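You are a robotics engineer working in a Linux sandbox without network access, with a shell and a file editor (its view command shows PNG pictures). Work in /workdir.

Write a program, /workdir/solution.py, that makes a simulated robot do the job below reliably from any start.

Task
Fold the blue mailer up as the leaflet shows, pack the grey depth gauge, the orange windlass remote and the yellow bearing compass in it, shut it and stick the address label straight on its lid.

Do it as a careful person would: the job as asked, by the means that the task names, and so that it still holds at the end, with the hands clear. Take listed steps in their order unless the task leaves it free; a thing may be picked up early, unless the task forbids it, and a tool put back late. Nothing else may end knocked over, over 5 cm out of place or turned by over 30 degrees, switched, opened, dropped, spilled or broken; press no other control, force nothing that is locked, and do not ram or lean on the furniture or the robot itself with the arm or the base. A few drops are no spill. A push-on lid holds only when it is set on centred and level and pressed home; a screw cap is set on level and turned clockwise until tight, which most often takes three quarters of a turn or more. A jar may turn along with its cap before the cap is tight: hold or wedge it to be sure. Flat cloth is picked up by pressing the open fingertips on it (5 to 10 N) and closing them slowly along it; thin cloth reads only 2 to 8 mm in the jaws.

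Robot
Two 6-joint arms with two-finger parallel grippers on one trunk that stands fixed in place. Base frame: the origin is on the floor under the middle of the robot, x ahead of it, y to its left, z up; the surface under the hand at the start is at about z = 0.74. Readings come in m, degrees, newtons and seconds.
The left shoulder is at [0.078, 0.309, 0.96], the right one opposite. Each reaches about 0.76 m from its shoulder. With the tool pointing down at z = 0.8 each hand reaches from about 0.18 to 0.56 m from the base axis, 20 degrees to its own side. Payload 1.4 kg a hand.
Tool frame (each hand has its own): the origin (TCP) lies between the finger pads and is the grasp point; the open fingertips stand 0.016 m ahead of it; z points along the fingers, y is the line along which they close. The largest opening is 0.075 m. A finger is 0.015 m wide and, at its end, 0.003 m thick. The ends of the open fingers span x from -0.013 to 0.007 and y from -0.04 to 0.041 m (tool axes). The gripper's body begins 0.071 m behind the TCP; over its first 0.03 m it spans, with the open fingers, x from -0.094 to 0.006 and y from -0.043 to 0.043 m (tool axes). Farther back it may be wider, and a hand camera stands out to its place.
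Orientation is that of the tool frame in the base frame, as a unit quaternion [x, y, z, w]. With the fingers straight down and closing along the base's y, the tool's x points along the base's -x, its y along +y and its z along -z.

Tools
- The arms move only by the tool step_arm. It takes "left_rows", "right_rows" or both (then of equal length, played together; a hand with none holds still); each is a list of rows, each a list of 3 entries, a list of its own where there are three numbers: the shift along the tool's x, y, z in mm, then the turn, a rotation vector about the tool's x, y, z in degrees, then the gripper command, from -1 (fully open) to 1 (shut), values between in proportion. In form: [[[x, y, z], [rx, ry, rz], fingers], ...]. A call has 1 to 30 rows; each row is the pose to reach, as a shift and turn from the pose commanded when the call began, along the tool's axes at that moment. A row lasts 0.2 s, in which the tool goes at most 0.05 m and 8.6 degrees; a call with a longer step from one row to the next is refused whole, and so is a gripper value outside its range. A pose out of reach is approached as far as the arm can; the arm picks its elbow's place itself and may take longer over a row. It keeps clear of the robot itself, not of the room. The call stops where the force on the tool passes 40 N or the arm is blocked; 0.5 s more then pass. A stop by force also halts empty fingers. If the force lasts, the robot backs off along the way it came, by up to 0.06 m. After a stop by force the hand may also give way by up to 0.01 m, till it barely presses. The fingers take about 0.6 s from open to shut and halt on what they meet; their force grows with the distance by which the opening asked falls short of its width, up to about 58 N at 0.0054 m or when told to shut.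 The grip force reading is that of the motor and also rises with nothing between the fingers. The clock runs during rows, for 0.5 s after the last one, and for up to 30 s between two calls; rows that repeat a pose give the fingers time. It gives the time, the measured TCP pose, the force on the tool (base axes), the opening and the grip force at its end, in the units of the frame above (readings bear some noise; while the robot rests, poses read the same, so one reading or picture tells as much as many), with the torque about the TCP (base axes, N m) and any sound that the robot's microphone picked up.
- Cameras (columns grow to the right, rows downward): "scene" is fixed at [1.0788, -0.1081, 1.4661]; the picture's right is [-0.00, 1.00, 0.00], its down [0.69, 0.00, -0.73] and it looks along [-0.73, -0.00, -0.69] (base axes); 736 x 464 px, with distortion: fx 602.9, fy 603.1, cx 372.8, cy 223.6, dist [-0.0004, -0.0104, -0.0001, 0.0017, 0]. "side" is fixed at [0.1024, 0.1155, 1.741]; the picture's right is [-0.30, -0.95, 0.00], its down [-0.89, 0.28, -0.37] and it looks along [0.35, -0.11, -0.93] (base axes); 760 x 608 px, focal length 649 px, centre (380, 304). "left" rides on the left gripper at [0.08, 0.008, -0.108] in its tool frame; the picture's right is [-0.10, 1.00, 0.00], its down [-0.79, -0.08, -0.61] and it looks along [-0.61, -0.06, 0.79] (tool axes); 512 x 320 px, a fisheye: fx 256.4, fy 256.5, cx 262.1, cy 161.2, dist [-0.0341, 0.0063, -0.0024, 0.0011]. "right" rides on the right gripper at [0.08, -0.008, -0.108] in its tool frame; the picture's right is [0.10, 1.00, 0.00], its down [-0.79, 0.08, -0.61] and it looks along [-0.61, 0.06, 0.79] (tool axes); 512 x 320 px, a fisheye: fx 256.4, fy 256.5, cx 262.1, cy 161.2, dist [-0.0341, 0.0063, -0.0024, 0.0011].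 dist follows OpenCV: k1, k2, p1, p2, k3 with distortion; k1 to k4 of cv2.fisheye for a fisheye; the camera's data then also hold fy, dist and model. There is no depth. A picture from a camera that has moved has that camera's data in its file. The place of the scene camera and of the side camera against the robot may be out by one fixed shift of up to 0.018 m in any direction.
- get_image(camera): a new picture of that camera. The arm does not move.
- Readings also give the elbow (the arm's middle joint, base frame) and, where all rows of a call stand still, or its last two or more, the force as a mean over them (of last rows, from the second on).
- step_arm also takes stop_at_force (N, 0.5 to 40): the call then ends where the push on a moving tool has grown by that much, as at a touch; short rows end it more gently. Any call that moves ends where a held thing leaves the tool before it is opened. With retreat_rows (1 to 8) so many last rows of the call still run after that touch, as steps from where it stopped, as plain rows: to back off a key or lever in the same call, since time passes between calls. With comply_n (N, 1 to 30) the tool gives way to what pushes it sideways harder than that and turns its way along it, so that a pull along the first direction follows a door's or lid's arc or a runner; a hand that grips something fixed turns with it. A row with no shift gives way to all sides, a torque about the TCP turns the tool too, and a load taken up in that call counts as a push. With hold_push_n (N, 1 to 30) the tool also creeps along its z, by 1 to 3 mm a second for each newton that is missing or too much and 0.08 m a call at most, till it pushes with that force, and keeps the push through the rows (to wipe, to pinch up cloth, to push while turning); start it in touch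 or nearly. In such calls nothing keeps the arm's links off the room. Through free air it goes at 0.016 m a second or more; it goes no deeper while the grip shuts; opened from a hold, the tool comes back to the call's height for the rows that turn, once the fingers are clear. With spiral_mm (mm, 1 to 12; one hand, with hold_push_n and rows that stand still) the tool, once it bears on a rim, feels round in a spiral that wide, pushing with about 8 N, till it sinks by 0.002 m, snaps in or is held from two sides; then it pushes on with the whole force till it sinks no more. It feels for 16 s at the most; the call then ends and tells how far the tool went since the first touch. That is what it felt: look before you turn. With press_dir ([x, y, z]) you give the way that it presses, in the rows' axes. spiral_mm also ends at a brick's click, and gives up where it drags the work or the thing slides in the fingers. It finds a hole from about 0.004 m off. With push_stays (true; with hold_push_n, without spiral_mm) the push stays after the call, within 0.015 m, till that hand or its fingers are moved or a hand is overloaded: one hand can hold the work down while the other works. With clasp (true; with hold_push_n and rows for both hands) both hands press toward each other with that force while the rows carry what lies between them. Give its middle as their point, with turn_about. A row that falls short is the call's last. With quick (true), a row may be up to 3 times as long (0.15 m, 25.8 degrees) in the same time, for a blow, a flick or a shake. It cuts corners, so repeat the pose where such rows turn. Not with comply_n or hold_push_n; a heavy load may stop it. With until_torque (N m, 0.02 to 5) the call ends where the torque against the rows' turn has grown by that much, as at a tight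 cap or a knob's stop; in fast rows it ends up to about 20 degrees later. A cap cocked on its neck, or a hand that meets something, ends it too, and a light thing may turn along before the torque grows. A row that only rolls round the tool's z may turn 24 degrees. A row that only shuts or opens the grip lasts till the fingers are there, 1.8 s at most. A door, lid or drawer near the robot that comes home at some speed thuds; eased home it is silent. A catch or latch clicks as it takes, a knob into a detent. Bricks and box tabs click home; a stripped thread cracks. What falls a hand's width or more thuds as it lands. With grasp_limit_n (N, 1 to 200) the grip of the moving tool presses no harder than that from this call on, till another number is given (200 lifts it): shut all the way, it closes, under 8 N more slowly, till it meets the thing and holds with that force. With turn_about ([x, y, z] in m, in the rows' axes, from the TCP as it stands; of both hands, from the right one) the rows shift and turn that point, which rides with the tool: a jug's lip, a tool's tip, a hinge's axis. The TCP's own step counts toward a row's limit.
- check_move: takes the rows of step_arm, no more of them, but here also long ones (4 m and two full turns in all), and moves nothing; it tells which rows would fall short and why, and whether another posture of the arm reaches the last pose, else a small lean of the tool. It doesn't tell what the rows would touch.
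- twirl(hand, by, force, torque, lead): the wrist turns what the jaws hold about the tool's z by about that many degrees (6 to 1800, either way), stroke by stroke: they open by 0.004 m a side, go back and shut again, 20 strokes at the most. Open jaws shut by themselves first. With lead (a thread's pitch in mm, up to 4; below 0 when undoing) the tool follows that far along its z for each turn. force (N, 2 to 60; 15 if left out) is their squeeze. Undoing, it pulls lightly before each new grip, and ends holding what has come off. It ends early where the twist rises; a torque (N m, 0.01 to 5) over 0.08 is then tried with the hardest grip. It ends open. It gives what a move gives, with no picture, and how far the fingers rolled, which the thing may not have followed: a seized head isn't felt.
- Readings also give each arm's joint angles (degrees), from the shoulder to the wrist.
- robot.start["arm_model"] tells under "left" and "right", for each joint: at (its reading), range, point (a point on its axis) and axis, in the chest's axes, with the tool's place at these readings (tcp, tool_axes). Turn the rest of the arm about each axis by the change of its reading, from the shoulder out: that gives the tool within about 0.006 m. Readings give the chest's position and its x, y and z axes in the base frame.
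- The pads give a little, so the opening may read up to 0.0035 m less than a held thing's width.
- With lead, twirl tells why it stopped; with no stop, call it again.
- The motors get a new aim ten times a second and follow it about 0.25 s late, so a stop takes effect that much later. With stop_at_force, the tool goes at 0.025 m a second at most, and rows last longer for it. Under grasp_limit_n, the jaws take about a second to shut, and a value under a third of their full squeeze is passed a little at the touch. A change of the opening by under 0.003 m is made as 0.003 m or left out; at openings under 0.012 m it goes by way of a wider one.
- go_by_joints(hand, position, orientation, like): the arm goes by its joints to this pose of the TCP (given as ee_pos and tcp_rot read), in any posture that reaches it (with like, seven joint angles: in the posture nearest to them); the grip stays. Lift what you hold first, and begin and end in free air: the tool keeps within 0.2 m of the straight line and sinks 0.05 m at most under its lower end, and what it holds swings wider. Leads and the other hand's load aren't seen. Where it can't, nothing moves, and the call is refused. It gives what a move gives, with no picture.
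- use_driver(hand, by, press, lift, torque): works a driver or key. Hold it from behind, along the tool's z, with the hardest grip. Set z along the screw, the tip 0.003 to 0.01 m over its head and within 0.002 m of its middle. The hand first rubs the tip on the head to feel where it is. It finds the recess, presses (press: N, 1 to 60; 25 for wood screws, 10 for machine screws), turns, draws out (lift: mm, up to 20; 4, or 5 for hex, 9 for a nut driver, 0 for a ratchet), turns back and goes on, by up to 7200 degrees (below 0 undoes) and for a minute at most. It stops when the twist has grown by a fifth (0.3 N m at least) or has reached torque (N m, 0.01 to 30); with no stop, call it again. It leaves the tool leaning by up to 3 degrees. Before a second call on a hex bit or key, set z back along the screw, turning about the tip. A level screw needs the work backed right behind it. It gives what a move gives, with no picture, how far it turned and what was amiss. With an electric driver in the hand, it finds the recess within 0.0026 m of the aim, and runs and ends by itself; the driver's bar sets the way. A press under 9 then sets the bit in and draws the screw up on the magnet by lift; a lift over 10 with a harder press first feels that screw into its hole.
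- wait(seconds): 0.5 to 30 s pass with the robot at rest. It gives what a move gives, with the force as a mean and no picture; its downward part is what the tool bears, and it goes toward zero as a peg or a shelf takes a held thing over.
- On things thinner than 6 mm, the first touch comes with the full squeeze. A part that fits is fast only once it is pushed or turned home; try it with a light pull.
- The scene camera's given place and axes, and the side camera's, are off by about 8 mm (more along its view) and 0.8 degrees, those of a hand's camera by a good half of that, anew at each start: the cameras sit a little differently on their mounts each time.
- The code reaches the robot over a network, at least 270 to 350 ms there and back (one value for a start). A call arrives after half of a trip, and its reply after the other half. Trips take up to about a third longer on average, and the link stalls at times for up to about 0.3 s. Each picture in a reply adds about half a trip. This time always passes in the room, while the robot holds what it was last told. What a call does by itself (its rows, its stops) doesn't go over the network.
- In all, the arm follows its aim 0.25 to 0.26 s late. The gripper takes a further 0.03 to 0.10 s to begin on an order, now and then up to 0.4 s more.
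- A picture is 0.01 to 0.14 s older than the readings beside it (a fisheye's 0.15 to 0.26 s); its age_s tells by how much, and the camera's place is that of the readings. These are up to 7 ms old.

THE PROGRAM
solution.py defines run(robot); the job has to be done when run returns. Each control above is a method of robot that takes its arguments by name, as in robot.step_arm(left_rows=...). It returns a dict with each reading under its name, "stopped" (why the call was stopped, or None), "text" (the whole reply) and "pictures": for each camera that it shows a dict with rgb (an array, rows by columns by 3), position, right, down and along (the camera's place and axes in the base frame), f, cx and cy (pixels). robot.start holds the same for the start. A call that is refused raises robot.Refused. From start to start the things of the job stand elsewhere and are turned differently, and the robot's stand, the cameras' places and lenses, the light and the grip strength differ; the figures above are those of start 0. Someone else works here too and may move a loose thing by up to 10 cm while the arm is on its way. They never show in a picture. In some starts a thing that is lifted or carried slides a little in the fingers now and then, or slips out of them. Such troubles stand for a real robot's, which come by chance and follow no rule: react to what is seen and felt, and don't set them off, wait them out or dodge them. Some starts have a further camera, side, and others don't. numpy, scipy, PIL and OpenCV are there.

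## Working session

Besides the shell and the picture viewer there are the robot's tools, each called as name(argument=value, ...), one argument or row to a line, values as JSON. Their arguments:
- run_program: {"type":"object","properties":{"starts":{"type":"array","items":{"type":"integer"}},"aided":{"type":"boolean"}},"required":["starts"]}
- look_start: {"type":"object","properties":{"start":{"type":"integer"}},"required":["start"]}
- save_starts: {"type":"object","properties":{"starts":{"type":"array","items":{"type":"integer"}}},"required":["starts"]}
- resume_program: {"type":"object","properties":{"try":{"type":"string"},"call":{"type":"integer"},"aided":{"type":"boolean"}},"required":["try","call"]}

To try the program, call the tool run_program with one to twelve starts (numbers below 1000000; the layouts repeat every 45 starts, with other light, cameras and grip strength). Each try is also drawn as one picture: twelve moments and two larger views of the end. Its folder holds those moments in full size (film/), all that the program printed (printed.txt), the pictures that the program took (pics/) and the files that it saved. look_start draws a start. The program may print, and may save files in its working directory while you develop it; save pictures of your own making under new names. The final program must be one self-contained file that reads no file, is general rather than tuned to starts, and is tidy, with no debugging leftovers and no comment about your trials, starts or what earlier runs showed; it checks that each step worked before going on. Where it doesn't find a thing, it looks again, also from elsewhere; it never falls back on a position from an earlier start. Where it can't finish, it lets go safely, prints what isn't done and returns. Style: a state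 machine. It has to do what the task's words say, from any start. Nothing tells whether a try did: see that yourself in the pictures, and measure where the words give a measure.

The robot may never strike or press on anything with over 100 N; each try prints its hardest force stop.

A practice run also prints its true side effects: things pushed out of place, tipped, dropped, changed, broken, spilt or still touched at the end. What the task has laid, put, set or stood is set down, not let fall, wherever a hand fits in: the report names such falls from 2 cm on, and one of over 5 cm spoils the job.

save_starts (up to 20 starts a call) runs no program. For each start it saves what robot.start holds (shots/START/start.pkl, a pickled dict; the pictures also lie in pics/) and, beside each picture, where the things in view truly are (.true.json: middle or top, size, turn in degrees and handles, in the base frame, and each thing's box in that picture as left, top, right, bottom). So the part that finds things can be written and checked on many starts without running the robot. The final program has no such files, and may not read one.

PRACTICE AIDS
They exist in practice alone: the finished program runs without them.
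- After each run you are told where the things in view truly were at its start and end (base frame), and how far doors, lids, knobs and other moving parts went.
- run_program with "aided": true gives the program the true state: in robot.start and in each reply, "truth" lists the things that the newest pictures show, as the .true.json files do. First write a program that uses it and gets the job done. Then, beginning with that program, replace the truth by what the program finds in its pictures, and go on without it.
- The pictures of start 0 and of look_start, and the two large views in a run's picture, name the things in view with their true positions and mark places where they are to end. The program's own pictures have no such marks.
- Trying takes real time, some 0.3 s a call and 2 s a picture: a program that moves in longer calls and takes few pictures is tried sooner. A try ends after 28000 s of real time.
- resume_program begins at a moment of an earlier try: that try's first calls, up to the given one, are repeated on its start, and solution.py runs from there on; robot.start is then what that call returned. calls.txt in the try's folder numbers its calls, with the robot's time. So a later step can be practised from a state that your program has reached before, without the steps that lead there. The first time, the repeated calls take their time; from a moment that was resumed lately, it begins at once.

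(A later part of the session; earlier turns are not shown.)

```bash
cd /workdir/dev; cat p42_room.py p44_things.py p45_eyes.py p50_work.py
```

```text
# ---------------------------------------------------------------- keeping clear
# Margins are scaled so that 0 is a touch or a limit and 1 is comfortable.

BERTH = np.r_[np.clip(0.25 * (TIP - SHUT_HAND[:, 2]), 0.004, 0.012), np.full(sum(len(b) for _, b in ARM), 0.015)]
FINGERS, FINGERTIPS = np.flatnonzero(JAW), np.flatnonzero(SHUT_HAND[:, 2] > 0.005)


def panel_gaps(balls, frames, far=0.03):
    """[..., ball, panel]: the gap between the two, up to far."""
    flat = balls.reshape(-1, 4)
    normals = frames[:, :3, 2]
    heights = abs(flat[:, :3] @ normals.T - (normals * frames[:, :3, 3]).sum(1) - CARD / 2) - CARD / 2
    gaps = np.full(heights.shape, far)
    for k, (m, bounds) in enumerate(zip(frames, BOUNDS)):
        near = np.flatnonzero(heights[:, k] - flat[:, 3] < far)
        beside = ((flat[near, :3] - m[:3, 3]) @ (m[:3, :2] @ bounds[:, :2].T) - bounds[:, 2]).max(1)
        gaps[near, k] = np.minimum(np.hypot(np.maximum(beside, 0), np.maximum(heights[near, k], 0)) - flat[near, 3], far)
    return gaps.reshape(balls.shape[:-1] + (len(frames),))


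class Posture:
    """An arm at some true joint angles: where it is, and where the robot's own guard takes it to be."""

    def __init__(self, arm, joints, opening, load=0, held=None):
        aim = arm.reading_at(joints) + load
        frames = arm.true.frames(joints)
        self.margin = (joint_margin(aim) - 1.5) / 10
        self.balls, self.told = arm_balls(frames, opening), arm_balls(arm.nominal.frames(aim), opening)
        self.held = None if held is None else moved_balls(frames[..., 6, :, :], held)

    def margin_to(self, other):
        gap = np.minimum(ball_gap(self.balls, other.balls) - 0.002, ball_gap(self.told, other.told) - 0.007)
        if self.held is not None:
            gap = np.minimum(gap, ball_gap(self.held, other.balls))
        return gap / 0.015


class Room:
    """What the arms must keep clear of: the table, the robot itself, and boxes around the things on the table."""

    def __init__(self):
        self.boxes = {}

    def add(self, name, place, half):
        self.boxes[name] = (inverse(place), np.array(half))

    def gaps(self, balls):
        gaps = box_gaps(balls, *BASE)
        for back, half in self.boxes.values():
            gaps = np.minimum(gaps, box_gaps(moved_balls(back, balls), 0, half))
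        return gaps

    def margins(self, posture, card, other, touch=()):
        """[..., 6]: margins to the joints' ends, the robot, the other arm, the things, the table and the card."""
        balls, told = posture.balls, posture.told[..., :HAND, :]
        own = np.minimum(box_gaps(told, *BASE).min(-1), ball_gap(told, posture.told[..., HAND:HAND + 6, :])) - 0.007
        things = ((self.gaps(balls) - 0.002) / BERTH).min(-1)
        table, panels = balls[..., 2] - balls[..., 3] - TABLE, panel_gaps(balls, card)
        if touch:
            table[..., FINGERTIPS] = panels[..., FINGERTIPS, :] = 1
            for name in touch:
                panels[..., FINGERS, NAMES.index(name)] = 1
        table, panels = (table / BERTH).min(-1), (panels.min(-1) / BERTH).min(-1)
        if posture.held is not None:
            held = posture.held
            things = np.minimum(things, self.gaps(held).min(-1) / 0.012)
            table = np.minimum(table, (held[..., 2] - held[..., 3] - TABLE).min(-1) / 0.012)
            panels = np.minimum(panels, panel_gaps(held, card).min((-1, -2)) / 0.012)
        return vector(posture.margin, own / 0.012, 2 if other is None else posture.margin_to(other), things, table, panels)

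    def route(self, arm, end, opening, card, other, held=None):
        """True joint angles to go through from where the arm is to end, or None."""
        def margin(joints):
            return self.margins(Posture(arm, joints, opening, held=held), card, other)[..., 1:].min(-1)

        ends = np.array([arm.joints_at(arm.goal), end])
        end_poses, end_margins = arm.true.tool(ends), margin(ends) - 0.15

        def clear(a, b):
            joints = np.linspace(a, b, int(abs(b - a).sum() / 2.5) + 3)
            way, angle = apart(arm.true.tool(joints)[:, None], end_poses)
            return (margin(joints) > np.minimum((end_margins + 12 * way + 0.01 * angle).min(1), 1.3)).all()

        if clear(*ends):
            return [end]
        random = np.random.default_rng(0)
        trees = [[[ends[0]]], [[end]]]
        for attempt in range(400):
            own, facing = trees[attempt % 2], trees[1 - attempt % 2]
            branch = own[int(random.random() ** 2 * len(own))]
            pose = arm.true.tool(branch[-1])
            way = unit(random.normal(size=3) * min(1.0, attempt / 20) + Z - pose[:3, 2]) * random.uniform(0.03, 0.2)
            joints, stretch = arm.true.solve(shift(*way) @ pose)
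            if len(branch) > 1:
                joints[3:] += random.random() ** 2 * (facing[0][0] - joints)[3:]
            joints = np.clip(joints, JOINT_LOW + 10, JOINT_HIGH - 10)
            if stretch < 3 or not clear(branch[-1], joints):
                continue
            own.append(branch + [joints])
            for far in sorted(facing, key=lambda b: abs(b[-1] - joints).sum())[:3]:
                if clear(joints, far[-1]):
                    path = own[-1] + far[::-1]
                    return (path[::-1] if attempt % 2 else path)[1:]
        return None


def optimise(rate, low, high, random, count=240, rounds=5):
    """The best of many tries within the bounds; rate gives the score of each row of a stack of them."""
    low, high = np.array(low, float), np.array(high, float)
    tries = random.uniform(low, high, (2 * count, len(low)))
    scores = rate(tries)
    for k in range(rounds):
        best = np.argsort(-scores)[:max(4, 30 >> k)]
        noise = random.normal(size=(count, len(low))) * (high - low) * 0.16 * 0.65 ** k
        new = np.clip(tries[random.choice(best, count)] + noise * (random.random(noise.shape) < 0.7), low, high)
        tries, scores = np.vstack([tries[best], new]), np.r_[scores[best], rate(new)]
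    return tries[scores.argmax()], scores.max()


# ---------------------------------------------------------------- the things on the table

GROUND, GREYS = ('wood', 'green', 'blue'), ('grey', 'dark', 'white')
BOARD_TOP, FEEDER_TOP = TABLE + 0.009, TABLE + 0.075


def rounded(length, width, radius, middle=0.0):
    """The outline of a rectangle with round corners, its length along x."""
    return np.array([(middle + sx * (length / 2 - radius) + radius * math.cos(a), sy * (width / 2 - radius) + radius * math.sin(a))
                     for k, (sx, sy) in enumerate(((1, 1), (-1, 1), (-1, -1), (1, -1)))
                     for a in np.radians(90 * k + np.linspace(5, 85, 5))])


class Shape:
    """How a thing looks: outlines that have its own shades, within others (or a rim) that have the other shades."""

    def __init__(self, outlines, height, own, other=GROUND, around=None, turns=180):
        self.outlines, self.height, self.own, self.other, self.around, self.turns = outlines, height, own, other, around, turns
        self.half = abs(np.vstack(outlines)).max(0)

    def patterns(self, yaw, cell):
        half = int((size(np.vstack(self.around or self.outlines)).max() + 0.026) / cell)
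        inner, outer = np.zeros((2, 2 * half + 1, 2 * half + 1), np.uint8)
        for image, outlines in ((inner, self.outlines), (outer, self.around or ())):
            for outline in outlines:
                corners = (outline @ turn(Z, yaw)[:2, :2].T / cell + half)[:, ::-1]
                cv2.fillPoly(image, [(8 * corners).round().astype(np.int32)], 1, shift=3)
        if not self.around:
            outer = cv2.dilate(inner, np.ones((9, 9), np.uint8))
        outer &= 1 - inner
        return np.float32(inner / inner.sum()), np.float32(-(outer / outer.sum()))

    def rim(self, count=48):
        """Evenly spaced points of the first outline, and its normals there."""
        loop = np.vstack([self.outlines[0], self.outlines[0][:1]])
        way = np.r_[0, np.cumsum(size(np.diff(loop, axis=0)))]
        points, ahead = (vector(*(np.interp(np.arange(count) * way[-1] / count + on, way, c) for c in loop.T), 0)
                         for on in (0, 1e-4))
        return points, unit(cross(ahead - points, Z))


FEEDER = (0.039, 0.118, 0.12)
BLANK = Shape([panel[3] for panel in PANELS.values()], 0, ['blue'], ['wood', 'green', 'teal', 'orange', 'yellow'], turns=360)
BOARD = Shape([rounded(0.28, 0.16, 0.002)], 0, ['green'], ['wood', 'blue'])
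LABEL = Shape([rounded(0.09, 0.07, 0.001)], 0, ['white'], ['dark'], [rounded(*FEEDER[1:], 0.002, FEEDER[0])], 360)
ITEMS = {'grey depth gauge': Shape([rounded(0.075, 0.052, 0.006)], 0.018, GREYS),
         'orange windlass remote': Shape([rounded(0.1, 0.042, 0.006)], 0.018, ['orange']),
         'yellow bearing compass': Shape([rounded(0.056, 0.056, 0.028)], 0.019, ['yellow'], turns=1)}


def search(views, shape, level, cell=0.004, step=10, region=(-0.15, 1.0, -0.85, 0.8)):
    """The place where the views best show a shape that stands at a level, and how well."""
    xs, ys = np.arange(*region[:2], cell), np.arange(*region[2:], cell)
    maps = np.array([view.from_above(view.evidence(shape.own, shape.other), level + shape.height / 2, xs, ys)
                     for view in views])
    evidence, best = (maps.sum(0) / np.maximum(abs(maps).sum(0), 1)).astype(np.float32), (-np.inf,)
    for yaw in range(0, shape.turns, step):
        inner, outer = (np.maximum(cv2.matchTemplate(np.pad(evidence, len(pattern) // 2), pattern, cv2.TM_CCORR), 0)
                        for pattern in shape.patterns(yaw, cell))
        _, score, _, (j, i) = cv2.minMaxLoc(inner * outer)
        best = max(best, (math.sqrt(score), yaw, xs[i], ys[j]))
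    return frame(turn(Z, best[1]), (best[2], best[3], level)), best[0]


def outline_match(views, shape, places, other=None, card=None):
    """How well the views show the shape's silhouette at each of the places, up to 1; card is what may hide it."""
    points, normals = shape.rim()
    places, middle = places[:, None], np.median(places, 0)
    total, count = 0, 0
    for view in views:
        eye = carry(inverse(frame(middle[:3, :3], middle[:3, 3])), view.eye)
        edge = points + scaled(Z, shape.height * (((eye - points) * normals).sum(1) < 0))
        seen = view.shows(view.project(carry(middle, edge))) & ~view.hidden(carry(middle, edge))
        if card is not None:
            seen &= first_hits(card, view.eye, carry(middle, edge + 0.004 * normals + 0.004 * Z))[0] > 0.995
        if seen.any():
            image = view.evidence(shape.own, other or shape.other)
            for out in (0.001, 0.0025, 0.004):
                inner, outer = (view.sample(image, view.project(carry(places, (edge + way * normals)[seen])))
                                for way in (-out, out))
                total, count = total + (inner - outer).sum(1), count + 2 * seen.sum()
    return total / max(count, 100) + np.zeros(len(places))


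def refine(views, shape, place, doubt, random, **options):
    """The best place within doubt (m along x, m along y, degrees) of the given one, and its match."""
    def places(tries):
        return place @ frame(turn(Z, tries[..., 2] * (shape.turns > 1)), tries * (1, 1, 0))

    best, match = optimise(lambda tries: outline_match(views, shape, places(tries), **options),
                           -np.array(doubt), doubt, random, 150, 7)
    return places(best), match


# ---------------------------------------------------------------- looking

def own_hand_mask(view, tool, opening):
    """Where a hand camera's picture shows the hand itself, or nothing."""
    finger = np.array([(0.007, 0, 0.016), (0.007, 0.003, 0.016), (-0.005, 0, 0.016), (-0.005, 0.003, 0.016),
                       (0.007, 0.007, -0.018), (0.007, 0.022, -0.055), (0.007, 0.022, -0.068), (0.007, 0, -0.068),
                       (-0.05, 0, -0.033), (-0.094, 0, -0.05), (-0.094, 0, -0.068)]) + (0, opening / 2, 0)
    palm = np.array([(x, y, z) for x in (-0.094, 0.008) for y in (-0.05, 0, 0.05) for z in (-0.062, -0.1)])
    mask = np.zeros(view.rgb.shape[:2], np.uint8)
    for part in (finger, finger * (1, -1, 1), palm):
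        cv2.fillConvexPoly(mask, cv2.convexHull(view.project(carry(tool, part)).round().astype(np.int32)), 1)
    rim = cv2.morphologyEx((view.smooth.max(2) < 14).astype(np.uint8), cv2.MORPH_OPEN, np.ones((5, 5), np.uint8))
    rim[:, 70:-70] = 0
    return cv2.dilate(mask | rim, np.ones((7, 7), np.uint8))


class Eyes:
    """Takes pictures with the cameras' corrected places, and calibrates the arms and cameras on the flat blank."""

    ERROR_DOUBT = np.array([(1, 1, 1, 3, 2.5, 2.5), (0, 0.05, 0.12, 0.2, 0.2, 0)])
    STAND_DOUBT = np.array([0.01, 0.008, 0.006, 0.01, 0.02, 0.001])
    MOUNT_DOUBT = np.array([0.004, 0.004, 0.008, 0.007, 0.007, 0.007])

    def __init__(self, motion):
        self.robot, self.arms = motion.robot, motion.arms
        self.fixed = {name: None for name in self.robot.start['pictures'] if name not in SIDE}
        self.calibrated = False

    def view(self, camera):
        view = View(self.robot.get_image(camera=camera)['pictures'][camera])
        view.camera = camera
        margin = (0, 0, 0, 0.008 if self.calibrated else 0.02)
        view.robot = np.vstack([arm_balls(arm.true.frames(arm.joints), arm.opening) + margin
                                for hand, arm in self.arms.items() if hand != camera])
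        if camera in SIDE:
            arm = self.arms[camera]
            arm.seen = np.zeros(6)
            view.reading = arm.reading
            view.nominal = inverse(arm.nominal.tool(arm.reading)) @ view.pose
            view.pose = arm.pose @ view.nominal @ arm.mount
            view.mask = own_hand_mask(view, arm.pose, arm.opening)
            view.slack = (joint_twists(arm.true.frames(arm.joints)).T * np.radians(SLACK) if self.calibrated
                          else free_twists(view.eye, 0.012, 3))
        elif self.fixed[camera] is None:
            view.slack = free_twists(view.eye, 0.008, 0.6)
        else:
            view.pose, view.slack = self.fixed[camera], free_twists(view.eye, 0.001, 0.1)
        return view

    def fit(self, mailer, views, place_doubt, fold_doubt):
        """Fits the mailer to the views and keeps what that shows of where each hand is."""
        fit = Fit(mailer, views, place_doubt, fold_doubt)
        for k, view in enumerate(views):
            if view.camera in SIDE and self.calibrated:
                self.arms[view.camera].seen = SLACK * fit.x[fit.part(2 + k)]
        return fit

    def calibrate(self, place, views):
        """Finds the joints' errors, the cameras' places and the blank's place; returns it and the misfit."""
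        sights = []
        for view in views:
            fit = Fit(Mailer(place), [view], np.zeros((6, 0)), {}, rounds=11)
            if view.camera in SIDE and fit.quality > 0.5:
                doubt = view.slack @ np.linalg.inv(fit.information[-6:, -6:] + np.eye(6)) @ view.slack.T
                frames = self.arms[view.camera].nominal.frames(view.reading)
                slack = joint_twists(frames).T * np.radians(SLACK)
                whiten = np.linalg.inv(np.linalg.cholesky(doubt + slack @ slack.T))
                sights.append((view, np.array([np.ones(6), gravity_torque(frames)]), whiten))

        def unpack(x):
            arms = {hand: (part[:12].reshape(2, 6) * self.ERROR_DOUBT + (0 * SAG, SAG),
                           Linkage(hand, small_motion(part[12:18] * self.STAND_DOUBT)),
                           small_motion(part[18:] * self.MOUNT_DOUBT))
                    for hand, part in zip(SIDE, x[3:].reshape(2, 24))}
            return place @ frame(turn(Z, x[2]), (0.01 * x[0], 0.01 * x[1], 0)) @ inverse(place), arms

        def misfits(x):
            moved, arms = unpack(x)
            rows = []
            for view, terms, whiten in sights:
                errors, linkage, mount = arms[view.camera]
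                camera = linkage.tool(view.reading + (errors * terms).sum(0)) @ view.nominal @ mount
                seen = moved @ view.pose
                off = rotvec(seen[:3, :3] @ camera[:3, :3].T)
                rows.append(whiten @ np.r_[seen[:3, 3] - camera[:3, 3] - cross(off, camera[:3, 3]), off])
            return np.array(rows)

        x, weights = np.zeros(51), np.ones((len(sights), 1))
        for _ in range(4):
            x = least_squares(lambda x: np.r_[(misfits(x) * weights).ravel(), x], x, max_nfev=6, x_scale=1.0).x
            sizes = np.sqrt((misfits(x) ** 2).mean(1))
            weights = 1 / np.sqrt(1 + (sizes[:, None] / 1.5) ** 4)
        moved, arms = unpack(x)
        for hand, arm in self.arms.items():
            arm.errors, arm.true, arm.mount = arms[hand]
        for view in views:
            if view.camera in self.fixed:
                self.fixed[view.camera] = moved @ view.pose
        good = [view.camera for (view, _, _), size in zip(sights, sizes) if size < 2]
        self.calibrated = min(good.count(hand) for hand in SIDE) >= 5
        return moved @ place, sizes


# ---------------------------------------------------------------- moving about and watching the mailer

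def level_doubt(place, metres, degrees, lift=0.0, tilt=0.0):
    return free_twists(place[:3, 3], (metres, metres, lift), (tilt, tilt, degrees))


class Manoeuvre:
    """Named lists of steps, and further margins and a liking by which to choose among such manoeuvres."""

    def __init__(self, margins=(), liking=0.0, **parts):
        self.parts, self.margins, self.liking = parts, margins, liking

    def __getitem__(self, name):
        return self.parts[name]

    @property
    def steps(self):
        return [step for part in self.parts.values() for step in part]


class Workplace:
    """The robot, the room and the mailer as they are known, and the ways to move among them and look again."""

    def __init__(self, robot):
        self.motion = Motion(robot)
        self.arms = self.motion.arms
        self.eyes = Eyes(self.motion)
        self.room = Room()
        self.random = np.random.default_rng(0)
        self.mailer = None

    def posture(self, hand):
        arm = self.arms[hand]
        return Posture(arm, arm.joints_at(arm.goal), max(arm.opening, arm.grip), arm.load)

    def sweep(self, hand, manoeuvre):
        """All the room that an arm takes in a manoeuvre, as one posture."""
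        arm, steps = self.arms[hand], [step for step in manoeuvre.steps if step.card is not None]
        posture = Posture(arm, np.array([arm.true.solve(step.pose)[0] for step in steps]),
                          np.array([step.opening for step in steps]))
        keep = np.r_[0:2 * len(FINGER):3, 2 * len(FINGER):posture.balls.shape[1]]
        posture.balls, posture.told = posture.balls[:, keep].reshape(-1, 4), posture.told[:, keep].reshape(-1, 4)
        return posture

    def margins(self, hand, manoeuvre, other):
        """[..., margin]: the least margins of a manoeuvre, or of a stack of them."""
        arm, steps = self.arms[hand], [step for step in manoeuvre.steps if step.card is not None]
        solved = [arm.true.solve(step.pose) for step in steps]
        reach = np.min([np.minimum(joint_margin(joints) + 4, stretch - 3) for joints, stretch in solved], 0) / 10
        least = np.full(reach.shape + (6,), 2.0)
        least[..., 0] = reach
        near = reach > min(0, np.median(reach))
        least[~near, 1:] = -3
        for step, (joints, _) in zip(steps, solved):
            load = step.yielding(arm.true.frames(joints))
            posture = Posture(arm, joints[near], np.broadcast_to(step.opening, reach.shape)[near], load[near])
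            least[near] = np.minimum(least[near], self.room.margins(posture, step.card.frames(), other, step.touch))
        return np.concatenate([least] + [np.broadcast_to(m, reach.shape)[..., None] for m in manoeuvre.margins], -1)

    def plan(self, hand, build, bounds, other=None):
        """The arguments of build, within bounds, that give the best manoeuvre, and its least margin."""
        def rate(tries):
            manoeuvre = build(*tries.T)
            margins = self.margins(hand, manoeuvre, other)
            least = margins.min(-1)
            return (np.minimum(least, 0.9) + 0.3 * np.clip(margins, -3, 1.6).mean(-1)
                    + manoeuvre.liking * np.clip(least + 0.5, 0, 1))

        best = optimise(rate, *zip(*bounds), self.random)[0]
        return best, self.margins(hand, build(*best[:, None]), other).min()

    def travel(self, hand, pose, opening, held=None, settle=True):
        """Takes a hand through free air to a pose."""
        arm = self.arms[hand]
        way, angle = apart(arm.meant, pose)
        if way > 0.12 or angle > 25:
            arm.seen = np.zeros(6)
        end = arm.true.solve(pose)[0]
        route = self.room.route(arm, end, max(opening, arm.opening), self.mailer.frames(), self.posture(OTHER[hand]), held)
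        if route is None:
            raise Setback(f'no free way for the {hand} hand')
        self.motion.move(hand, [Step(arm.true.tool(joints), opening) for joints in route])
        if settle:
            self.motion.settle([hand])

    def park(self, hand, opening=OPEN):
        """Takes a hand aside, its camera toward the mailer."""
        s = SIDE[hand]
        self.travel(hand, frame(leaning(-70 * s, 0, -10), (0.31, 0.36 * s, 0.97)), opening, settle=False)

    def look(self, cameras, metres=0.003, degrees=1.0, folds=(), lift=0.0, tilt=0.0):
        """Fits the mailer to new pictures; the arguments say how far it may be from where it was taken to be."""
        views = [self.eyes.view(camera) for camera in cameras]
        doubt = {name: 0.7 for name in NAMES[1:]} | dict(folds)
        fit = self.eyes.fit(self.mailer, views, level_doubt(self.mailer.place, metres, degrees, lift, tilt), doubt)
        self.mailer = fit.mailer
        return fit

    def gaze(self, hand, point, opening=OPEN, bearing=None):
        """Takes a hand to where its camera has a clear view of a point, if it can from the given bearing."""
        arm, card = self.arms[hand], self.mailer.frames()

        def build(yaw, about_x, about_y, distance, up):
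            rotation = leaning(yaw, about_x, about_y)
            way = turned(rotation, turned(turn(Y, -up), Z))
            eye = point - scaled(way, distance)
            pose = tool_at(rotation, eye, CAMERA)
            joints = arm.true.solve(pose)[0]
            hidden = first_hits(card, point + 0.005 * Z, np.atleast_2d(eye))[0] < 1
            wish = 0 if bearing is None else 0.5 * way @ bearing
            return Manoeuvre([(-way[..., 2] - 0.5) / 0.2, 2 - 3 * hidden],
                             wish - abs(joints - arm.joints).sum(-1) / 900, hover=[Step(pose, opening, card=self.mailer)])

        best, margin = self.plan(hand, build, [(-180, 180), (-45, 45), (-45, 35), (0.2, 0.32), (42, 58)], self.posture(OTHER[hand]))
        if margin < 0.3:
            raise Setback(f'no place for the {hand} hand to look from')
        self.travel(hand, build(*best)['hover'][0].pose, opening, settle=False)

    def sights_of(self, hand, count):
        """Joint angles from which a hand's camera looks at the blank."""
        yaw, about_x, about_y, u, v, height = self.random.uniform(
            (-180, -45, -40, -0.08, -0.06, 0.18), (180, 45, 35, 0.16, 0.14, 0.3), (60 * count, 6)).T
        rotation = leaning(yaw, about_x, about_y)
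        gaze = turned(rotation, (-0.61, 0, 0.79))
        eye = carry(self.mailer.place, vector(u, SIDE[hand] * v, 0)) + scaled(gaze, height / gaze[:, 2])
        joints, stretch = self.arms[hand].true.solve(tool_at(rotation, eye, CAMERA))
        good = (gaze[:, 2] < -0.6) & (rotation[:, 2, 2] < -0.6) & (np.minimum(joint_margin(joints), stretch) > 8)
        return joints[good][:count]

    def next_sights(self, seen):
        """For both hands at once: the sights most unlike those so far that a straight move leads to."""
        card, choices = self.mailer.frames(), []
        starts = {hand: arm.joints_at(arm.goal) for hand, arm in self.arms.items()}
        for pair in zip(*(self.sights_of(hand, 400) for hand in SIDE)):
            ends = dict(zip(SIDE, pair))
            postures = {hand: Posture(self.arms[hand], np.linspace(starts[hand], ends[hand], 16), OPEN) for hand in SIDE}
            margins = np.min([self.room.margins(postures[hand], card, postures[OTHER[hand]])[:, 1:].min(1)
                              for hand in SIDE], 0)
            if margins[-1] > 1.6 and margins.min() > min(1.6, margins[0] - 0.1):
                novelty = sum(min([80.0] + [size(ends[hand] - old[hand]) for old in seen]) for hand in SIDE)
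                choices.append((novelty - 0.25 * max(abs(ends[hand] - starts[hand]).sum() for hand in SIDE), ends))
                if len(choices) == 6:
                    break
        if not choices:
            raise Setback('no free place to look at the blank from')
        return max(choices, key=lambda choice: choice[0])[1]

    def find_blank(self):
        """The flat blank's place from the fixed cameras; returns their views."""
        views = [self.eyes.view(camera) for camera in self.eyes.fixed]
        place = search(views, BLANK, TABLE, 0.006, 4)[0]
        fit = Fit(Mailer(place), views, level_doubt(place, 0.012, 2.5), {})
        if fit.quality < 0.35:
            raise Setback('the flat mailer is not to be seen')
        self.mailer = fit.mailer
        return views

    def survey(self):
        """Looks at the flat blank from many sides with both hands, to learn where the hands truly are."""
        self.find_blank()
        place = self.mailer.place
        self.room.add('leaflet', place @ shift(0.5, 0, 0.17), (0.15, 0.3, 0.17))
        self.room.add('all', place @ shift(0, 0, 0), (0.5, 0.2, 0.015))
        for hand, s in SIDE.items():
            self.room.add(hand, place @ shift(0.15, 0.42 * s, 0.045), (0.35, 0.24, 0.045))
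        seen, views = [], []
        for _ in range(8):
            seen.append(self.next_sights(seen))
            self.motion.play({hand: [Step(arm.true.tool(seen[-1][hand]), OPEN)] * 2 for hand, arm in self.arms.items()},
                             speed=0.035)
            views += [self.eyes.view(hand) for hand in SIDE]
        views += [self.eyes.view(camera) for camera in self.eyes.fixed]
        place, self.sizes = self.eyes.calibrate(place, views)
        self.mailer = Mailer(place)
        for name in ('all', *SIDE):
            del self.room.boxes[name]
        if not self.eyes.calibrated:
            raise Setback('the views of the blank do not agree')
```

```bash
cd /workdir/dev; cat p55_flap.py p57_pack.py x_dev.py
```

```text
# ---------------------------------------------------------------- ways to fold a flap
# Each of these builds a manoeuvre from a few numbers, or a stack of manoeuvres from arrays of them.

FINGER_RIM = np.array([(x, side * np.interp(-z, (-0.016, 0, 0.03, 0.055), (0.0025, 0.004, 0.012, 0.022)), z)
                       for z in np.arange(TIP, -0.05, -0.003) for x in (0.007, z - 0.021) for side in (1, -1)])
CREASE_MOMENTS = (0.75, 1.05)


def depth_inside(name, points, way=None):
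    """How far points of the flat blank lie inside a panel, or how far it is from them to its outline along a way."""
    bounds = BOUNDS[NAMES.index(name)]
    bounds = bounds[size(bounds[:, :2]) > 0]
    depths = bounds[:, 2] - points[..., :2] @ bounds[:, :2].T
    if way is not None:
        depths = depths / np.maximum(way[..., :2] @ bounds[:, :2].T, 0.01)
    return depths.min(-1)


class Flap:
    """A panel's own frame: x runs out from its crease, y along the crease, z out of its inner face."""

    def __init__(self, mailer, name):
        _, point, axis, outline = PANELS[name]
        self.flat = frame(np.array([cross(Z, axis), -axis, Z]).T, point)
        self.frame, self.name = mailer.panel(name) @ self.flat, name
        self.axes, self.run = self.frame[:3, :3], -axis.sum()
        own = (outline - point[:2]) @ self.flat[:2, :2]
        self.length, self.moment = own[:, 0].max(), CREASE_MOMENTS[abs(axis).argmax()] * np.ptp(own[:, 1])

    def point(self, along, out, up=0.0):
        """along is the blank's u or v, whichever runs along the crease."""
        return carry(self.frame, vector(out, self.run * along, up))

    def folding(self, degrees):
        """The motion of the flap when it is folded further."""
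        return hinge(self.frame[:3, 3], -self.axes[:, 1], degrees)

    def inside(self, along, out, way=None):
        return depth_inside(self.name, carry(self.flat, vector(out, self.run * along, 0)),
                            None if way is None else turned(self.flat, way))


def corner(lean):
    """The x of the fingertip's corner that leads when the tool leans about its y."""
    return 0.0005 - 0.0055 * np.tanh(lean / 3)


def sign(x):
    return np.where(x < 0, -1.0, 1.0)


def backed_off(pose, distance):
    return pose @ shift(0, 0, -distance)


def edge_pinch(mailer, name, along, flip, lean, top):
    """Lifts a flap by top degrees: one fingertip bears down on its crease while the other squeezes its edge."""
    flap, flip, press, rest = Flap(mailer.folded({name: 0}), name), sign(flip), 17, mailer.folds[name]
    span = flap.length * math.cos(math.radians(rest)) + 0.004
    touch = [n for n in NAMES if CARRIED[NAMES.index(n), NAMES.index(name)]]

    def step(angle=0, out=0.0, tilt=0, height=0.0, force=0.0, share=0.0, told=None, card=None, opening=span):
        rotation = flap.axes @ turn(Y, math.degrees(CARD / span) + tilt) @ leaning(-90 * flip, 0, lean)
        foot = flap.point(along, opening - 0.005 + out, height - CARD / 2)
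        pose = flap.folding(angle) @ tool_at(rotation, foot, vector(corner(lean), flip * opening / 2, TIP))
        at = carry(pose, vector(corner(lean), flip * opening * (share - 0.5), TIP))
        return Step(pose, opening, -force * Z, at, card, touch, told)

    if rest < 3:
        hover = step(0, 0.005, 3, 0.015, card=mailer)
        land = [step(0, 0.005, 3), step(0, 0.005, 3, 0, 2, 1), step(0, -0.001, 3, 0, 0.5, 1), step(force=3, share=0.5),
                step(force=press, share=0.15, card=mailer)]
    else:
        wide = min(span + 0.01, OPEN)
        hover = step(height=0.015 + flap.length * math.sin(math.radians(rest)), card=mailer, opening=wide)
        land = [step(0, 0, -2, 0.002, opening=wide), step(0, 0, -2, 0.002, press, card=mailer, opening=wide)]
    return Manoeuvre(
        liking=top / 60 - (lean / 50) ** 2, hover=[hover], land=land,
        squeeze=[step(force=press, share=0.15 * (rest < 3), told=span / 2)] * 3,
        lift=[step(top * k / 12, force=press, told=span / 2, card=mailer if k % 6 == 0 else None) for k in range(1, 13)],
        leave=[step(top, force=press / 2, told=OPEN), step(top, told=OPEN, card=mailer),
               step(top, height=0.035 + 0.6 * flap.length * math.sin(math.radians(rest)), told=OPEN, card=mailer)])


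def springs_to(top):
    """Where a crease comes to rest after it was held at top degrees for a while."""
    return 0.59 * top - 4


def bending(mailer, *legs):
    """The mailer's states on the way through these folds, each with the share of its full moment that each crease has."""
    rest, most, now, states = dict(mailer.folds), dict(mailer.folds), mailer.folds, []
    for leg in legs:
        count = 1 + int(max(abs(angle - now[name]) for name, angle in leg.items()) / 24)
        for share in np.arange(1, count + 1) / count:
            state = mailer.folded(now | {name: now[name] + share * (angle - now[name]) for name, angle in leg.items()})
            state.efforts = {}
            for name, angle in state.folds.items():
                most[name] = max(most[name], angle)
                rest[name] = min(max(rest[name], springs_to(most[name])), angle)
                state.efforts[name] = (angle - rest[name]) / max(most[name] - rest[name], 30)
            states.append(state)
        now = states[-1].folds
    return states


def crank(mailer, name, creases, fold, ease, press, along, out, slant, flip, gap=0.022):
    """Takes a flap by its faces and leads it through the states of fold and of ease, bearing down meanwhile.

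    creases are those that bend, from the flap inward; the last one takes the downward push.
    """
    first, touch, heading = Flap(mailer, name), [name], turn(Z, slant)
    depth = np.clip(first.inside(along, out, heading[..., 0]), 0, 0.06)
    held = tool_at(heading @ turn(Y, 90) @ leaning(90 * sign(flip)), vector(out, first.run * along, 0))

    def step(state, loaded=True, opening=CARD, told=0, back=0.0):
        pose = Flap(state, name).frame @ backed_off(held, back)
        if not loaded:
            return Step(pose, opening, card=state, touch=touch, told=told)
        outer, root = Flap(state, creases[0]), Flap(state, creases[-1])
        at, foot = (f.point((pose[..., :3, 3] - f.frame[:3, 3]) @ f.axes[:, 1] * f.run, 0) for f in (outer, root))
        own, inner = (state.efforts[f.name] * f.moment for f in (outer, root))
        down = -press * max(state.efforts.values()) * Z
        return Step(pose, opening, (inner - own) / root.length * root.axes[:, 2] + down, at, state, touch, told,
                    cross(foot - at, down) - own * outer.axes[:, 1])

    last = (fold + ease)[-1]
    return Manoeuvre(
        margins=[(first.inside(along, out) - 0.008) / 0.005, (0.045 - depth) / 0.015],
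        hover=[Step(first.frame @ backed_off(held, depth + 0.014), gap, card=mailer)],
        enter=[step(mailer, False, gap, gap)], shut=[Step(first.frame @ held, CARD, told=0)] * 2,
        fold=[step(state) for state in fold], ease=[step(state) for state in ease],
        leave=[step(last, False, gap, gap, back) for back in (0, 0, depth + 0.016)])


def bearing(flap, rotation, along, depth, clear=0.0):
    """The pose in which the shut fingers bear on a flap's edge or outer face, where they touch, and a margin."""
    local = flap.axes.T @ rotation
    past = local[..., 2, 2] < 0
    down = unit(vector(np.where(past, local[..., 0, 2], -1), 0, local[..., 2, 2] * past))
    away = vector(np.maximum(-down[..., 2], 1e-3), 0, np.minimum(down[..., 0], -0.05))
    tip = vector(flap.length, flap.run * along, 0) + scaled(down, depth)
    rim = (FINGER_RIM - (0, 0, TIP)) @ np.swapaxes(local, -1, -2) + tip[..., None, :]
    needed = np.minimum((-CARD / 2 - rim[..., 2]) / away[..., 2:], (flap.length - rim[..., 0]) / away[..., :1]).max(-1)
    pose = flap.frame @ tool_at(local, tip + scaled(away, needed + clear))
    contact = flap.point(along, flap.length - depth * np.clip(local[..., 2, 2] * 4, 0, 1))
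    return pose, contact, np.minimum((-away[..., 2] - 0.3) / 0.35, (0.02 - needed) / 0.008)


def crease_force(state, name, crease, contact):
    """The force at a point of a panel that just bends a crease."""
    flap, root = Flap(state, name), Flap(state, crease)
    lever = (contact - root.frame[:3, 3]) @ flap.axes[:, 0]
    return scaled(flap.axes[:, 2], root.moment / np.maximum(lever, 0.02))


def push(states, name, along, depth, *angles):
    """Folds a flap through the states with the shut fingers; angles are those of the tool at the start and end."""
    begin, end, touch, margins = np.array(angles[:3]), np.array(angles[3:]), [name], []
    folds = [state.folds[name] for state in states]

    def step(state, clear=0.0, effort=0.0):
        share = (state.folds[name] - folds[0]) / (max(folds) - folds[0])
        rotation = states[0].place[:3, :3] @ leaning(*(begin + share * (end - begin)))
        pose, contact, margin = bearing(Flap(state, name), rotation, along, depth, clear)
        margins.append(margin)
        return Step(pose, 0, effort * crease_force(state, name, name, contact), contact, state, touch)

    enter, leave = step(states[0], 0.006), step(states[-1], 0.008)
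    fold = [step(state, 0, min(1, (state.folds[name] - folds[0]) / 28)) for state in states[:-1]]
    ease = [step(state, 0, (state.folds[name] - folds[-1]) / (max(folds) - folds[-1]))
            for state in states[-3::-1] if state.folds[name] > folds[-1]]
    return Manoeuvre(
        margins=[np.min(margins, 0)], liking=-(abs(end - begin).sum(0) / 300) ** 2,
        hover=[Step(backed_off(enter.pose, depth + 0.014), 0, card=states[0], touch=touch)], enter=[enter], fold=fold,
        leave=ease + [leave, Step(backed_off(leave.pose, depth + 0.016), 0, card=states[-1], touch=touch)])


def roll(mailer, side, along, depth, yaw, first_tilt, first_lean, lean, seat):
    """Raises a side wall by its inner wall, rolls that over the ears and presses its tabs home with the palm."""
    outer, top, inner = touch = [side + part for part in (' outer', ' top', ' inner')]
    flip, margins, base = SIDE[side], [], Flap(mailer.folded({outer: 0}), outer)
    rest, out, tilt = np.array([mailer.folds[name] for name in touch]), 0.04, 26

    def state(folds):
        return mailer.folded(dict(zip(touch, np.maximum(folds, rest))))

    def raising(folds, share, effort, clear=0.0):
        card = state(folds)
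        rotation = (base.axes @ turn(Y, first_tilt + share * (tilt - first_tilt))
                    @ leaning(-90 * flip + yaw * (1 - share), 0, first_lean + share * (lean - first_lean)))
        flap = Flap(card, inner)
        pose, contact, margin = bearing(flap, rotation, along, depth + share * (flap.length - out - depth), clear)
        margins.append(margin)
        return Step(pose, 0, effort * crease_force(card, inner, outer, contact), contact, card, touch)

    def rolling(folds, tilt, opening=None, crease=inner, told=None):
        card = state(folds)
        rotation = base.axes @ turn(Y, tilt) @ leaning(-90 * flip, 0, lean)
        contact = Flap(card, inner).point(along, out, -CARD / 2 - 0.0015)
        force = crease_force(card, inner, crease, contact)
        if opening is None:
            opening = (CARD / 2 - (contact - base.frame[:3, 3]) @ base.axes[:, 0]) / math.cos(math.radians(tilt)) - 0.0015
            force = force * Z
        pose = tool_at(rotation, contact, vector(corner(lean), -flip * (opening / 2 + 0.0015), TIP))
        return Step(pose, opening, force, contact, card, touch, told)

    def seating(above, force=0.0, cant=0.0, opening=0.016, card=None):
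        ridge = base.point(seat, -0.0034, 0.0685 + above)
        pose = tool_at(base.axes @ turn(Y, -cant) @ leaning(-90 * flip, 0, -46), ridge, (0.006, 0, -0.071))
        return Step(pose, opening, -force * Z, ridge, card, touch)

    enter, home = raising((0, 0, 0), 0, 0, 0.006), state((90, 90, 90))
    lift = [raising(folds, share, effort) for folds, share, effort in (
        ((0, 0, 0), 0, 0), ((7, 3, rest[2] + 4), 0.1, 0.7), ((18, 6, rest[2] + 8), 0.25, 1), ((32, 8, 28), 0.5, 1),
        ((48, 8, 30), 0.8, 1), ((64, 8, 30), 1, 1))]
    return Manoeuvre(
        margins=[np.min(margins, 0)], liking=-((lean + 25) / 60) ** 2 - (yaw / 90) ** 2,
        hover=[Step(backed_off(enter.pose, depth + 0.014), 0, card=mailer, touch=touch)], enter=[enter], lift=lift,
        spread=[rolling((66, 8, 30), tilt, opening, outer) for opening in np.linspace(0, OPEN, 6)],
        stand=[rolling(folds, tilt, OPEN, outer) for folds in ((80, 8, 30), (90, 10, 36), (90, 10, 48))],
        over=[rolling((90, 10, 62), tilt, OPEN), rolling((90, 10, 76), tilt, 0.064), rolling((90, 10, 88), tilt)],
        down=[rolling(folds, less) for folds, less in (((90, 10, 102), 22), ((90, 14, 116), 17), ((90, 26, 122), 11),
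                                                        ((90, 42, 122), 4))],
        lean=[seating(0.014, card=home), seating(0.01, 0, 7)],
        seat=[seating(0.003, 4, 8), seating(0, 12, 8), seating(0, 20, 8, card=home)],
        rock=[step for cant in (13, 15, 17, 17) for step in (seating(0, 22, 5, 0.021), seating(0, 22, 5), seating(0, 22, cant))],
        leave=[seating(0.006), seating(0.006, opening=0.024), seating(0.075, opening=0.024, card=home)])


def bear_down(states, panels, u, v, yaw, lean, opening=0.04, press=15):
    """Holds the mailer down with both fingertips on one of its flat panels."""
    place = states[0].place
    pose = place @ tool_at(leaning(yaw, 0, lean), vector(u, v, CARD), vector(corner(lean), 0, TIP))
    across = turned(turn(Z, yaw), Y)[..., :2] * (opening / 2 + 0.002)
    tips = vector(u, v) + np.array([across, -across])
    inside = np.max([depth_inside(name, tips).min(0) for name in panels], 0)
    return Manoeuvre(
        margins=[(inside - 0.003) / 0.006],
        hover=[Step(shift(0, 0, 0.025) @ pose, opening, card=states[0])],
        land=[Step(pose, opening), Step(pose, opening, -press * Z)],
        stay=[Step(pose, opening, -press * Z, card=state, touch=panels) for state in states],
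        leave=[Step(pose, opening), Step(shift(0, 0, 0.025) @ pose, opening, card=states[-1])])


def wall_grip(mailer, places, side, along, depth, lean, flip, press=12):
    """Takes the mailer by a finished side wall, carries it through the places and holds it down at the last."""
    touch, thick = [side + part for part in (' outer', ' top', ' inner', ' front ear', ' back ear')], 0.0095
    held = tool_at(leaning(90 + 90 * sign(flip), 0, lean), vector(along, SIDE[side] * 0.1, 0.07 - depth))
    last = Mailer(places[-1], mailer.folds)

    def step(card, opening=thick, told=0, up=0.0, down=0.0):
        return Step(card.place @ shift(0, 0, up) @ held, opening, -down * Z, None, card, touch, told)

    return Manoeuvre(
        margins=[(0.05 - abs(along)) / 0.01], liking=-(lean / 60) ** 2,
        hover=[step(mailer, 0.03, 0.03, depth + 0.02)], enter=[step(mailer, 0.03, 0.03)], shut=[step(mailer)] * 2,
        carry=[step(Mailer(place, mailer.folds)) for place in places], stay=[step(last, down=press)],
        leave=[step(last), step(last, 0.03, 0.03), step(last, 0.03, 0.03), step(last, 0.03, 0.03, depth + 0.02)])


# ---------------------------------------------------------------- ways to handle the items

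SLOTS = dict(zip(ITEMS, ((0.012, 0.051), (0.006, -0.002), (0.008, -0.056))))


def item_balls(shape):
    """An item as balls in its own frame."""
    (length, width), radius = shape.half - 0.011, 0.012
    return np.array([(x, y, shape.height / 2, radius) for x in np.linspace(-length, length, 4) for y in (-width, 0, width)])


def item_grip(shape, along, lean, flip):
    """The tool's pose in the frame of an item that it holds across its width."""
    return tool_at(leaning(90 - 90 * sign(flip), 0, lean), vector(along, 0, 0.0055), vector(corner(lean), 0, TIP))


def take(mailer, shape, place, grip, askew, tilt):
    """Takes an item up; the jaws may come down askew, and then turn it as they shut."""
    width, middle = 2 * shape.half[1], np.array([0, 0, shape.height / 2])
    slant = np.radians(askew) * (shape.turns > 1)
    chord = width / np.cos(slant) + 0.014 * abs(np.tan(slant))
    opening = np.minimum(chord + 0.016, OPEN)
    pose = place @ frame(turn(Z, askew)) @ hinge(middle, X, tilt) @ grip
    return Manoeuvre(
        margins=[(OPEN - chord) / 0.008], liking=-(slant / 0.6) ** 2 - (tilt / 15) ** 2,
        hover=[Step(backed_off(pose, 0.04), opening, card=mailer)], enter=[Step(pose, opening, card=mailer)],
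        shut=[Step(pose, width, told=0)] * 2,
        lift=[Step(shift(0, 0, 0.01) @ pose, width, told=0), Step(backed_off(shift(0, 0, 0.015) @ pose, 0.03), width, card=mailer, told=0)])


def lay(mailer, shape, place, grip, cant, drop=0.09):
    """Lowers an item to its place, canted about its length, and lets it go."""
    width = 2 * shape.half[1]
    pose = place @ hinge(vector(0, -sign(cant) * shape.half[1], 0), X, cant) @ grip
    free = shift(*(mailer.place[:3, 0] * -0.005)) @ pose
    return Manoeuvre(
        liking=-(cant / 20) ** 2, hover=[Step(shift(0, 0, drop) @ free, width, card=mailer, told=0)],
        lower=[Step(shift(0, 0, up) @ free, width, card=mailer, told=0) for up in (0.05, 0.025)]
        + [Step(shift(0, 0, 0.006) @ pose, width, told=0), Step(pose, width, -2 * Z, told=0)],
        leave=[Step(pose, width + 0.005, card=mailer)] * 2
        + [Step(shift(0, 0, up) @ free, width + 0.005, card=mailer) for up in (0.035, 0.08)])


def joined(**manoeuvres):
    return Manoeuvre([margin for m in manoeuvres.values() for margin in m.margins], sum(m.liking for m in manoeuvres.values()),
                     **{name + ' ' + part: steps for name, m in manoeuvres.items() for part, steps in m.parts.items()})


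# ---- development harness
import pickle, glob, os, time
np.set_printoptions(precision=3,suppress=True,linewidth=200)
class Spy:
    def __init__(s,robot,n=0): s.r=robot; s.n=n; s.truth=robot.start.get('truth') or []; s.log=[]; s.job=None; s.tag=''
    def __getattr__(s,k):
        a=getattr(s.r,k)
        if k in('start','Refused') or not callable(a): return a
        def f(**kw):
            r=a(**kw); s.n+=1; s.truth=r.get('truth') or s.truth
            if k=='get_image' and s.job:
                j=s.job; s.log.append(dict(n=s.n,tag=s.tag,cam=kw['camera'],pic=r['pictures'][kw['camera']],truth=s.truth,state=freeze(j)))
            elif r.get('stopped') or any(w in r.get('text','') for w in('out of reach','sound','click','heard')): print('  !!',s.n,r.get('stopped'),[l[:150] for l in r['text'].split('\n') if not l.startswith(('left_','right_','chest','time'))])
            return r
        return f
def freeze(j):
    def plain(o):
        if isinstance(o,dict): return {k:plain(v) for k,v in o.items() if k not in('robot','pictures','truth','arm_model','random')}
        if isinstance(o,(list,tuple)): return type(o)(plain(v) for v in o)
        if type(o).__name__ in('Step','Arm','Motion','Eyes','Room','Mailer','Linkage','Job','Workplace','Thing','Label') or o is j: return dict(__cls=type(o).__name__,**plain({k:v for k,v in o.__dict__.items() if not(k=='arms' and o is not j)}))
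        if isinstance(o,np.ndarray): return o.copy()
        return o
    return plain(j)
def thaw(d,robot,cls=None):
    def build(o):
        if isinstance(o,dict) and '__cls' in o:
            x=object.__new__(cls if o is d and cls else globals()[o['__cls']]); x.__dict__.update({k:build(v) for k,v in o.items() if k!='__cls'}); return x
        if isinstance(o,dict): return {k:build(v) for k,v in o.items()}
        if isinstance(o,(list,tuple)): return type(o)(build(v) for v in o)
        return o.copy() if isinstance(o,np.ndarray) else o
    j=build(d); j.motion.arms=j.eyes.arms=j.arms; j.motion.robot=j.eyes.robot=robot; j.random=np.random.default_rng(1); j.motion.clicks=0
    return j
SHORT=lambda n:n.replace('blue mailer ','').replace('lid wing','wing').replace('wall top','top').replace(' wall','').replace('lid tuck','tuck').replace('tuck flap','tuck')
def true_folds(j): return {SHORT(t['name']):t['now'] for t in j.motion.robot.truth if 'now' in t}
def brief(F): return ' '.join('%s=%.0f'%(k.replace('right ','R').replace('left ','L').replace(' ear','E'),v) for k,v in F.items() if abs(v)>=1.5)
def say(j,tag,h=None):
    s=''
    if h:
        a=j.arms[h]; P=inverse(j.mailer.place)@a.pose
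        s='%s tip %s op %.1f sq %.0f F %s'%(h[0],(carry(P,(0,0,0.016))*1000).round(1),a.opening*1000,a.squeeze,(j.mailer.place[:3,:3].T@a.force).round())
    m=[t for t in j.motion.robot.truth if t['name']=='blue mailer']
    print(j.motion.robot.n,tag,s,'|',brief(true_folds(j)),'|',*((m[0]['centre'],m[0]['yaw']+90,m[0]['tilt']) if m and 'lag' not in tag else ()))
def checkpoint(j,name):
    pickle.dump((j.motion.robot.n,freeze(j)),open('cp_%s.pkl'%name,'wb')); print('CHECKPOINT',name,j.motion.robot.n,'t',j.motion.reply['time'])
def stored(run,name):
    if isinstance(name,int): return [(l['n'],l['state']) for l in pickle.load(open(glob.glob('/workdir/runs/%s*/log.pkl'%run)[0],'rb')) if l['n']==name][0]
    return pickle.load(open(glob.glob('/workdir/runs/%s*/cp_%s.pkl'%(run,name))[0],'rb'))
def begin(robot,cls,resume=None):
    spy=Spy(robot)
    if resume:
        spy.n,d=stored(*resume); j=thaw(d,spy,cls)
    else: j=cls(spy)
    spy.job=j; return j
def finish(j): pickle.dump(j.motion.robot.log,open('log.pkl','wb'))
def load(run,name):
    class R: start={}
    n,d=stored(run,name); return thaw(d,Spy(R(),n))

def sync(j):
    j.eyes.view('scene'); j.mailer=j.mailer.folded(true_folds(j))
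def pause(j,s):
    while s>0: j.motion.take(j.motion.robot.wait(seconds=min(s,30))); s-=30

MN='ik own other things table card'.split()
def report(j,h,build,p,other=None): return '%s %s'%(np.round(p,3),j.margins(h,build(*np.array(p)[:,None]),other)[0].round(1))
```

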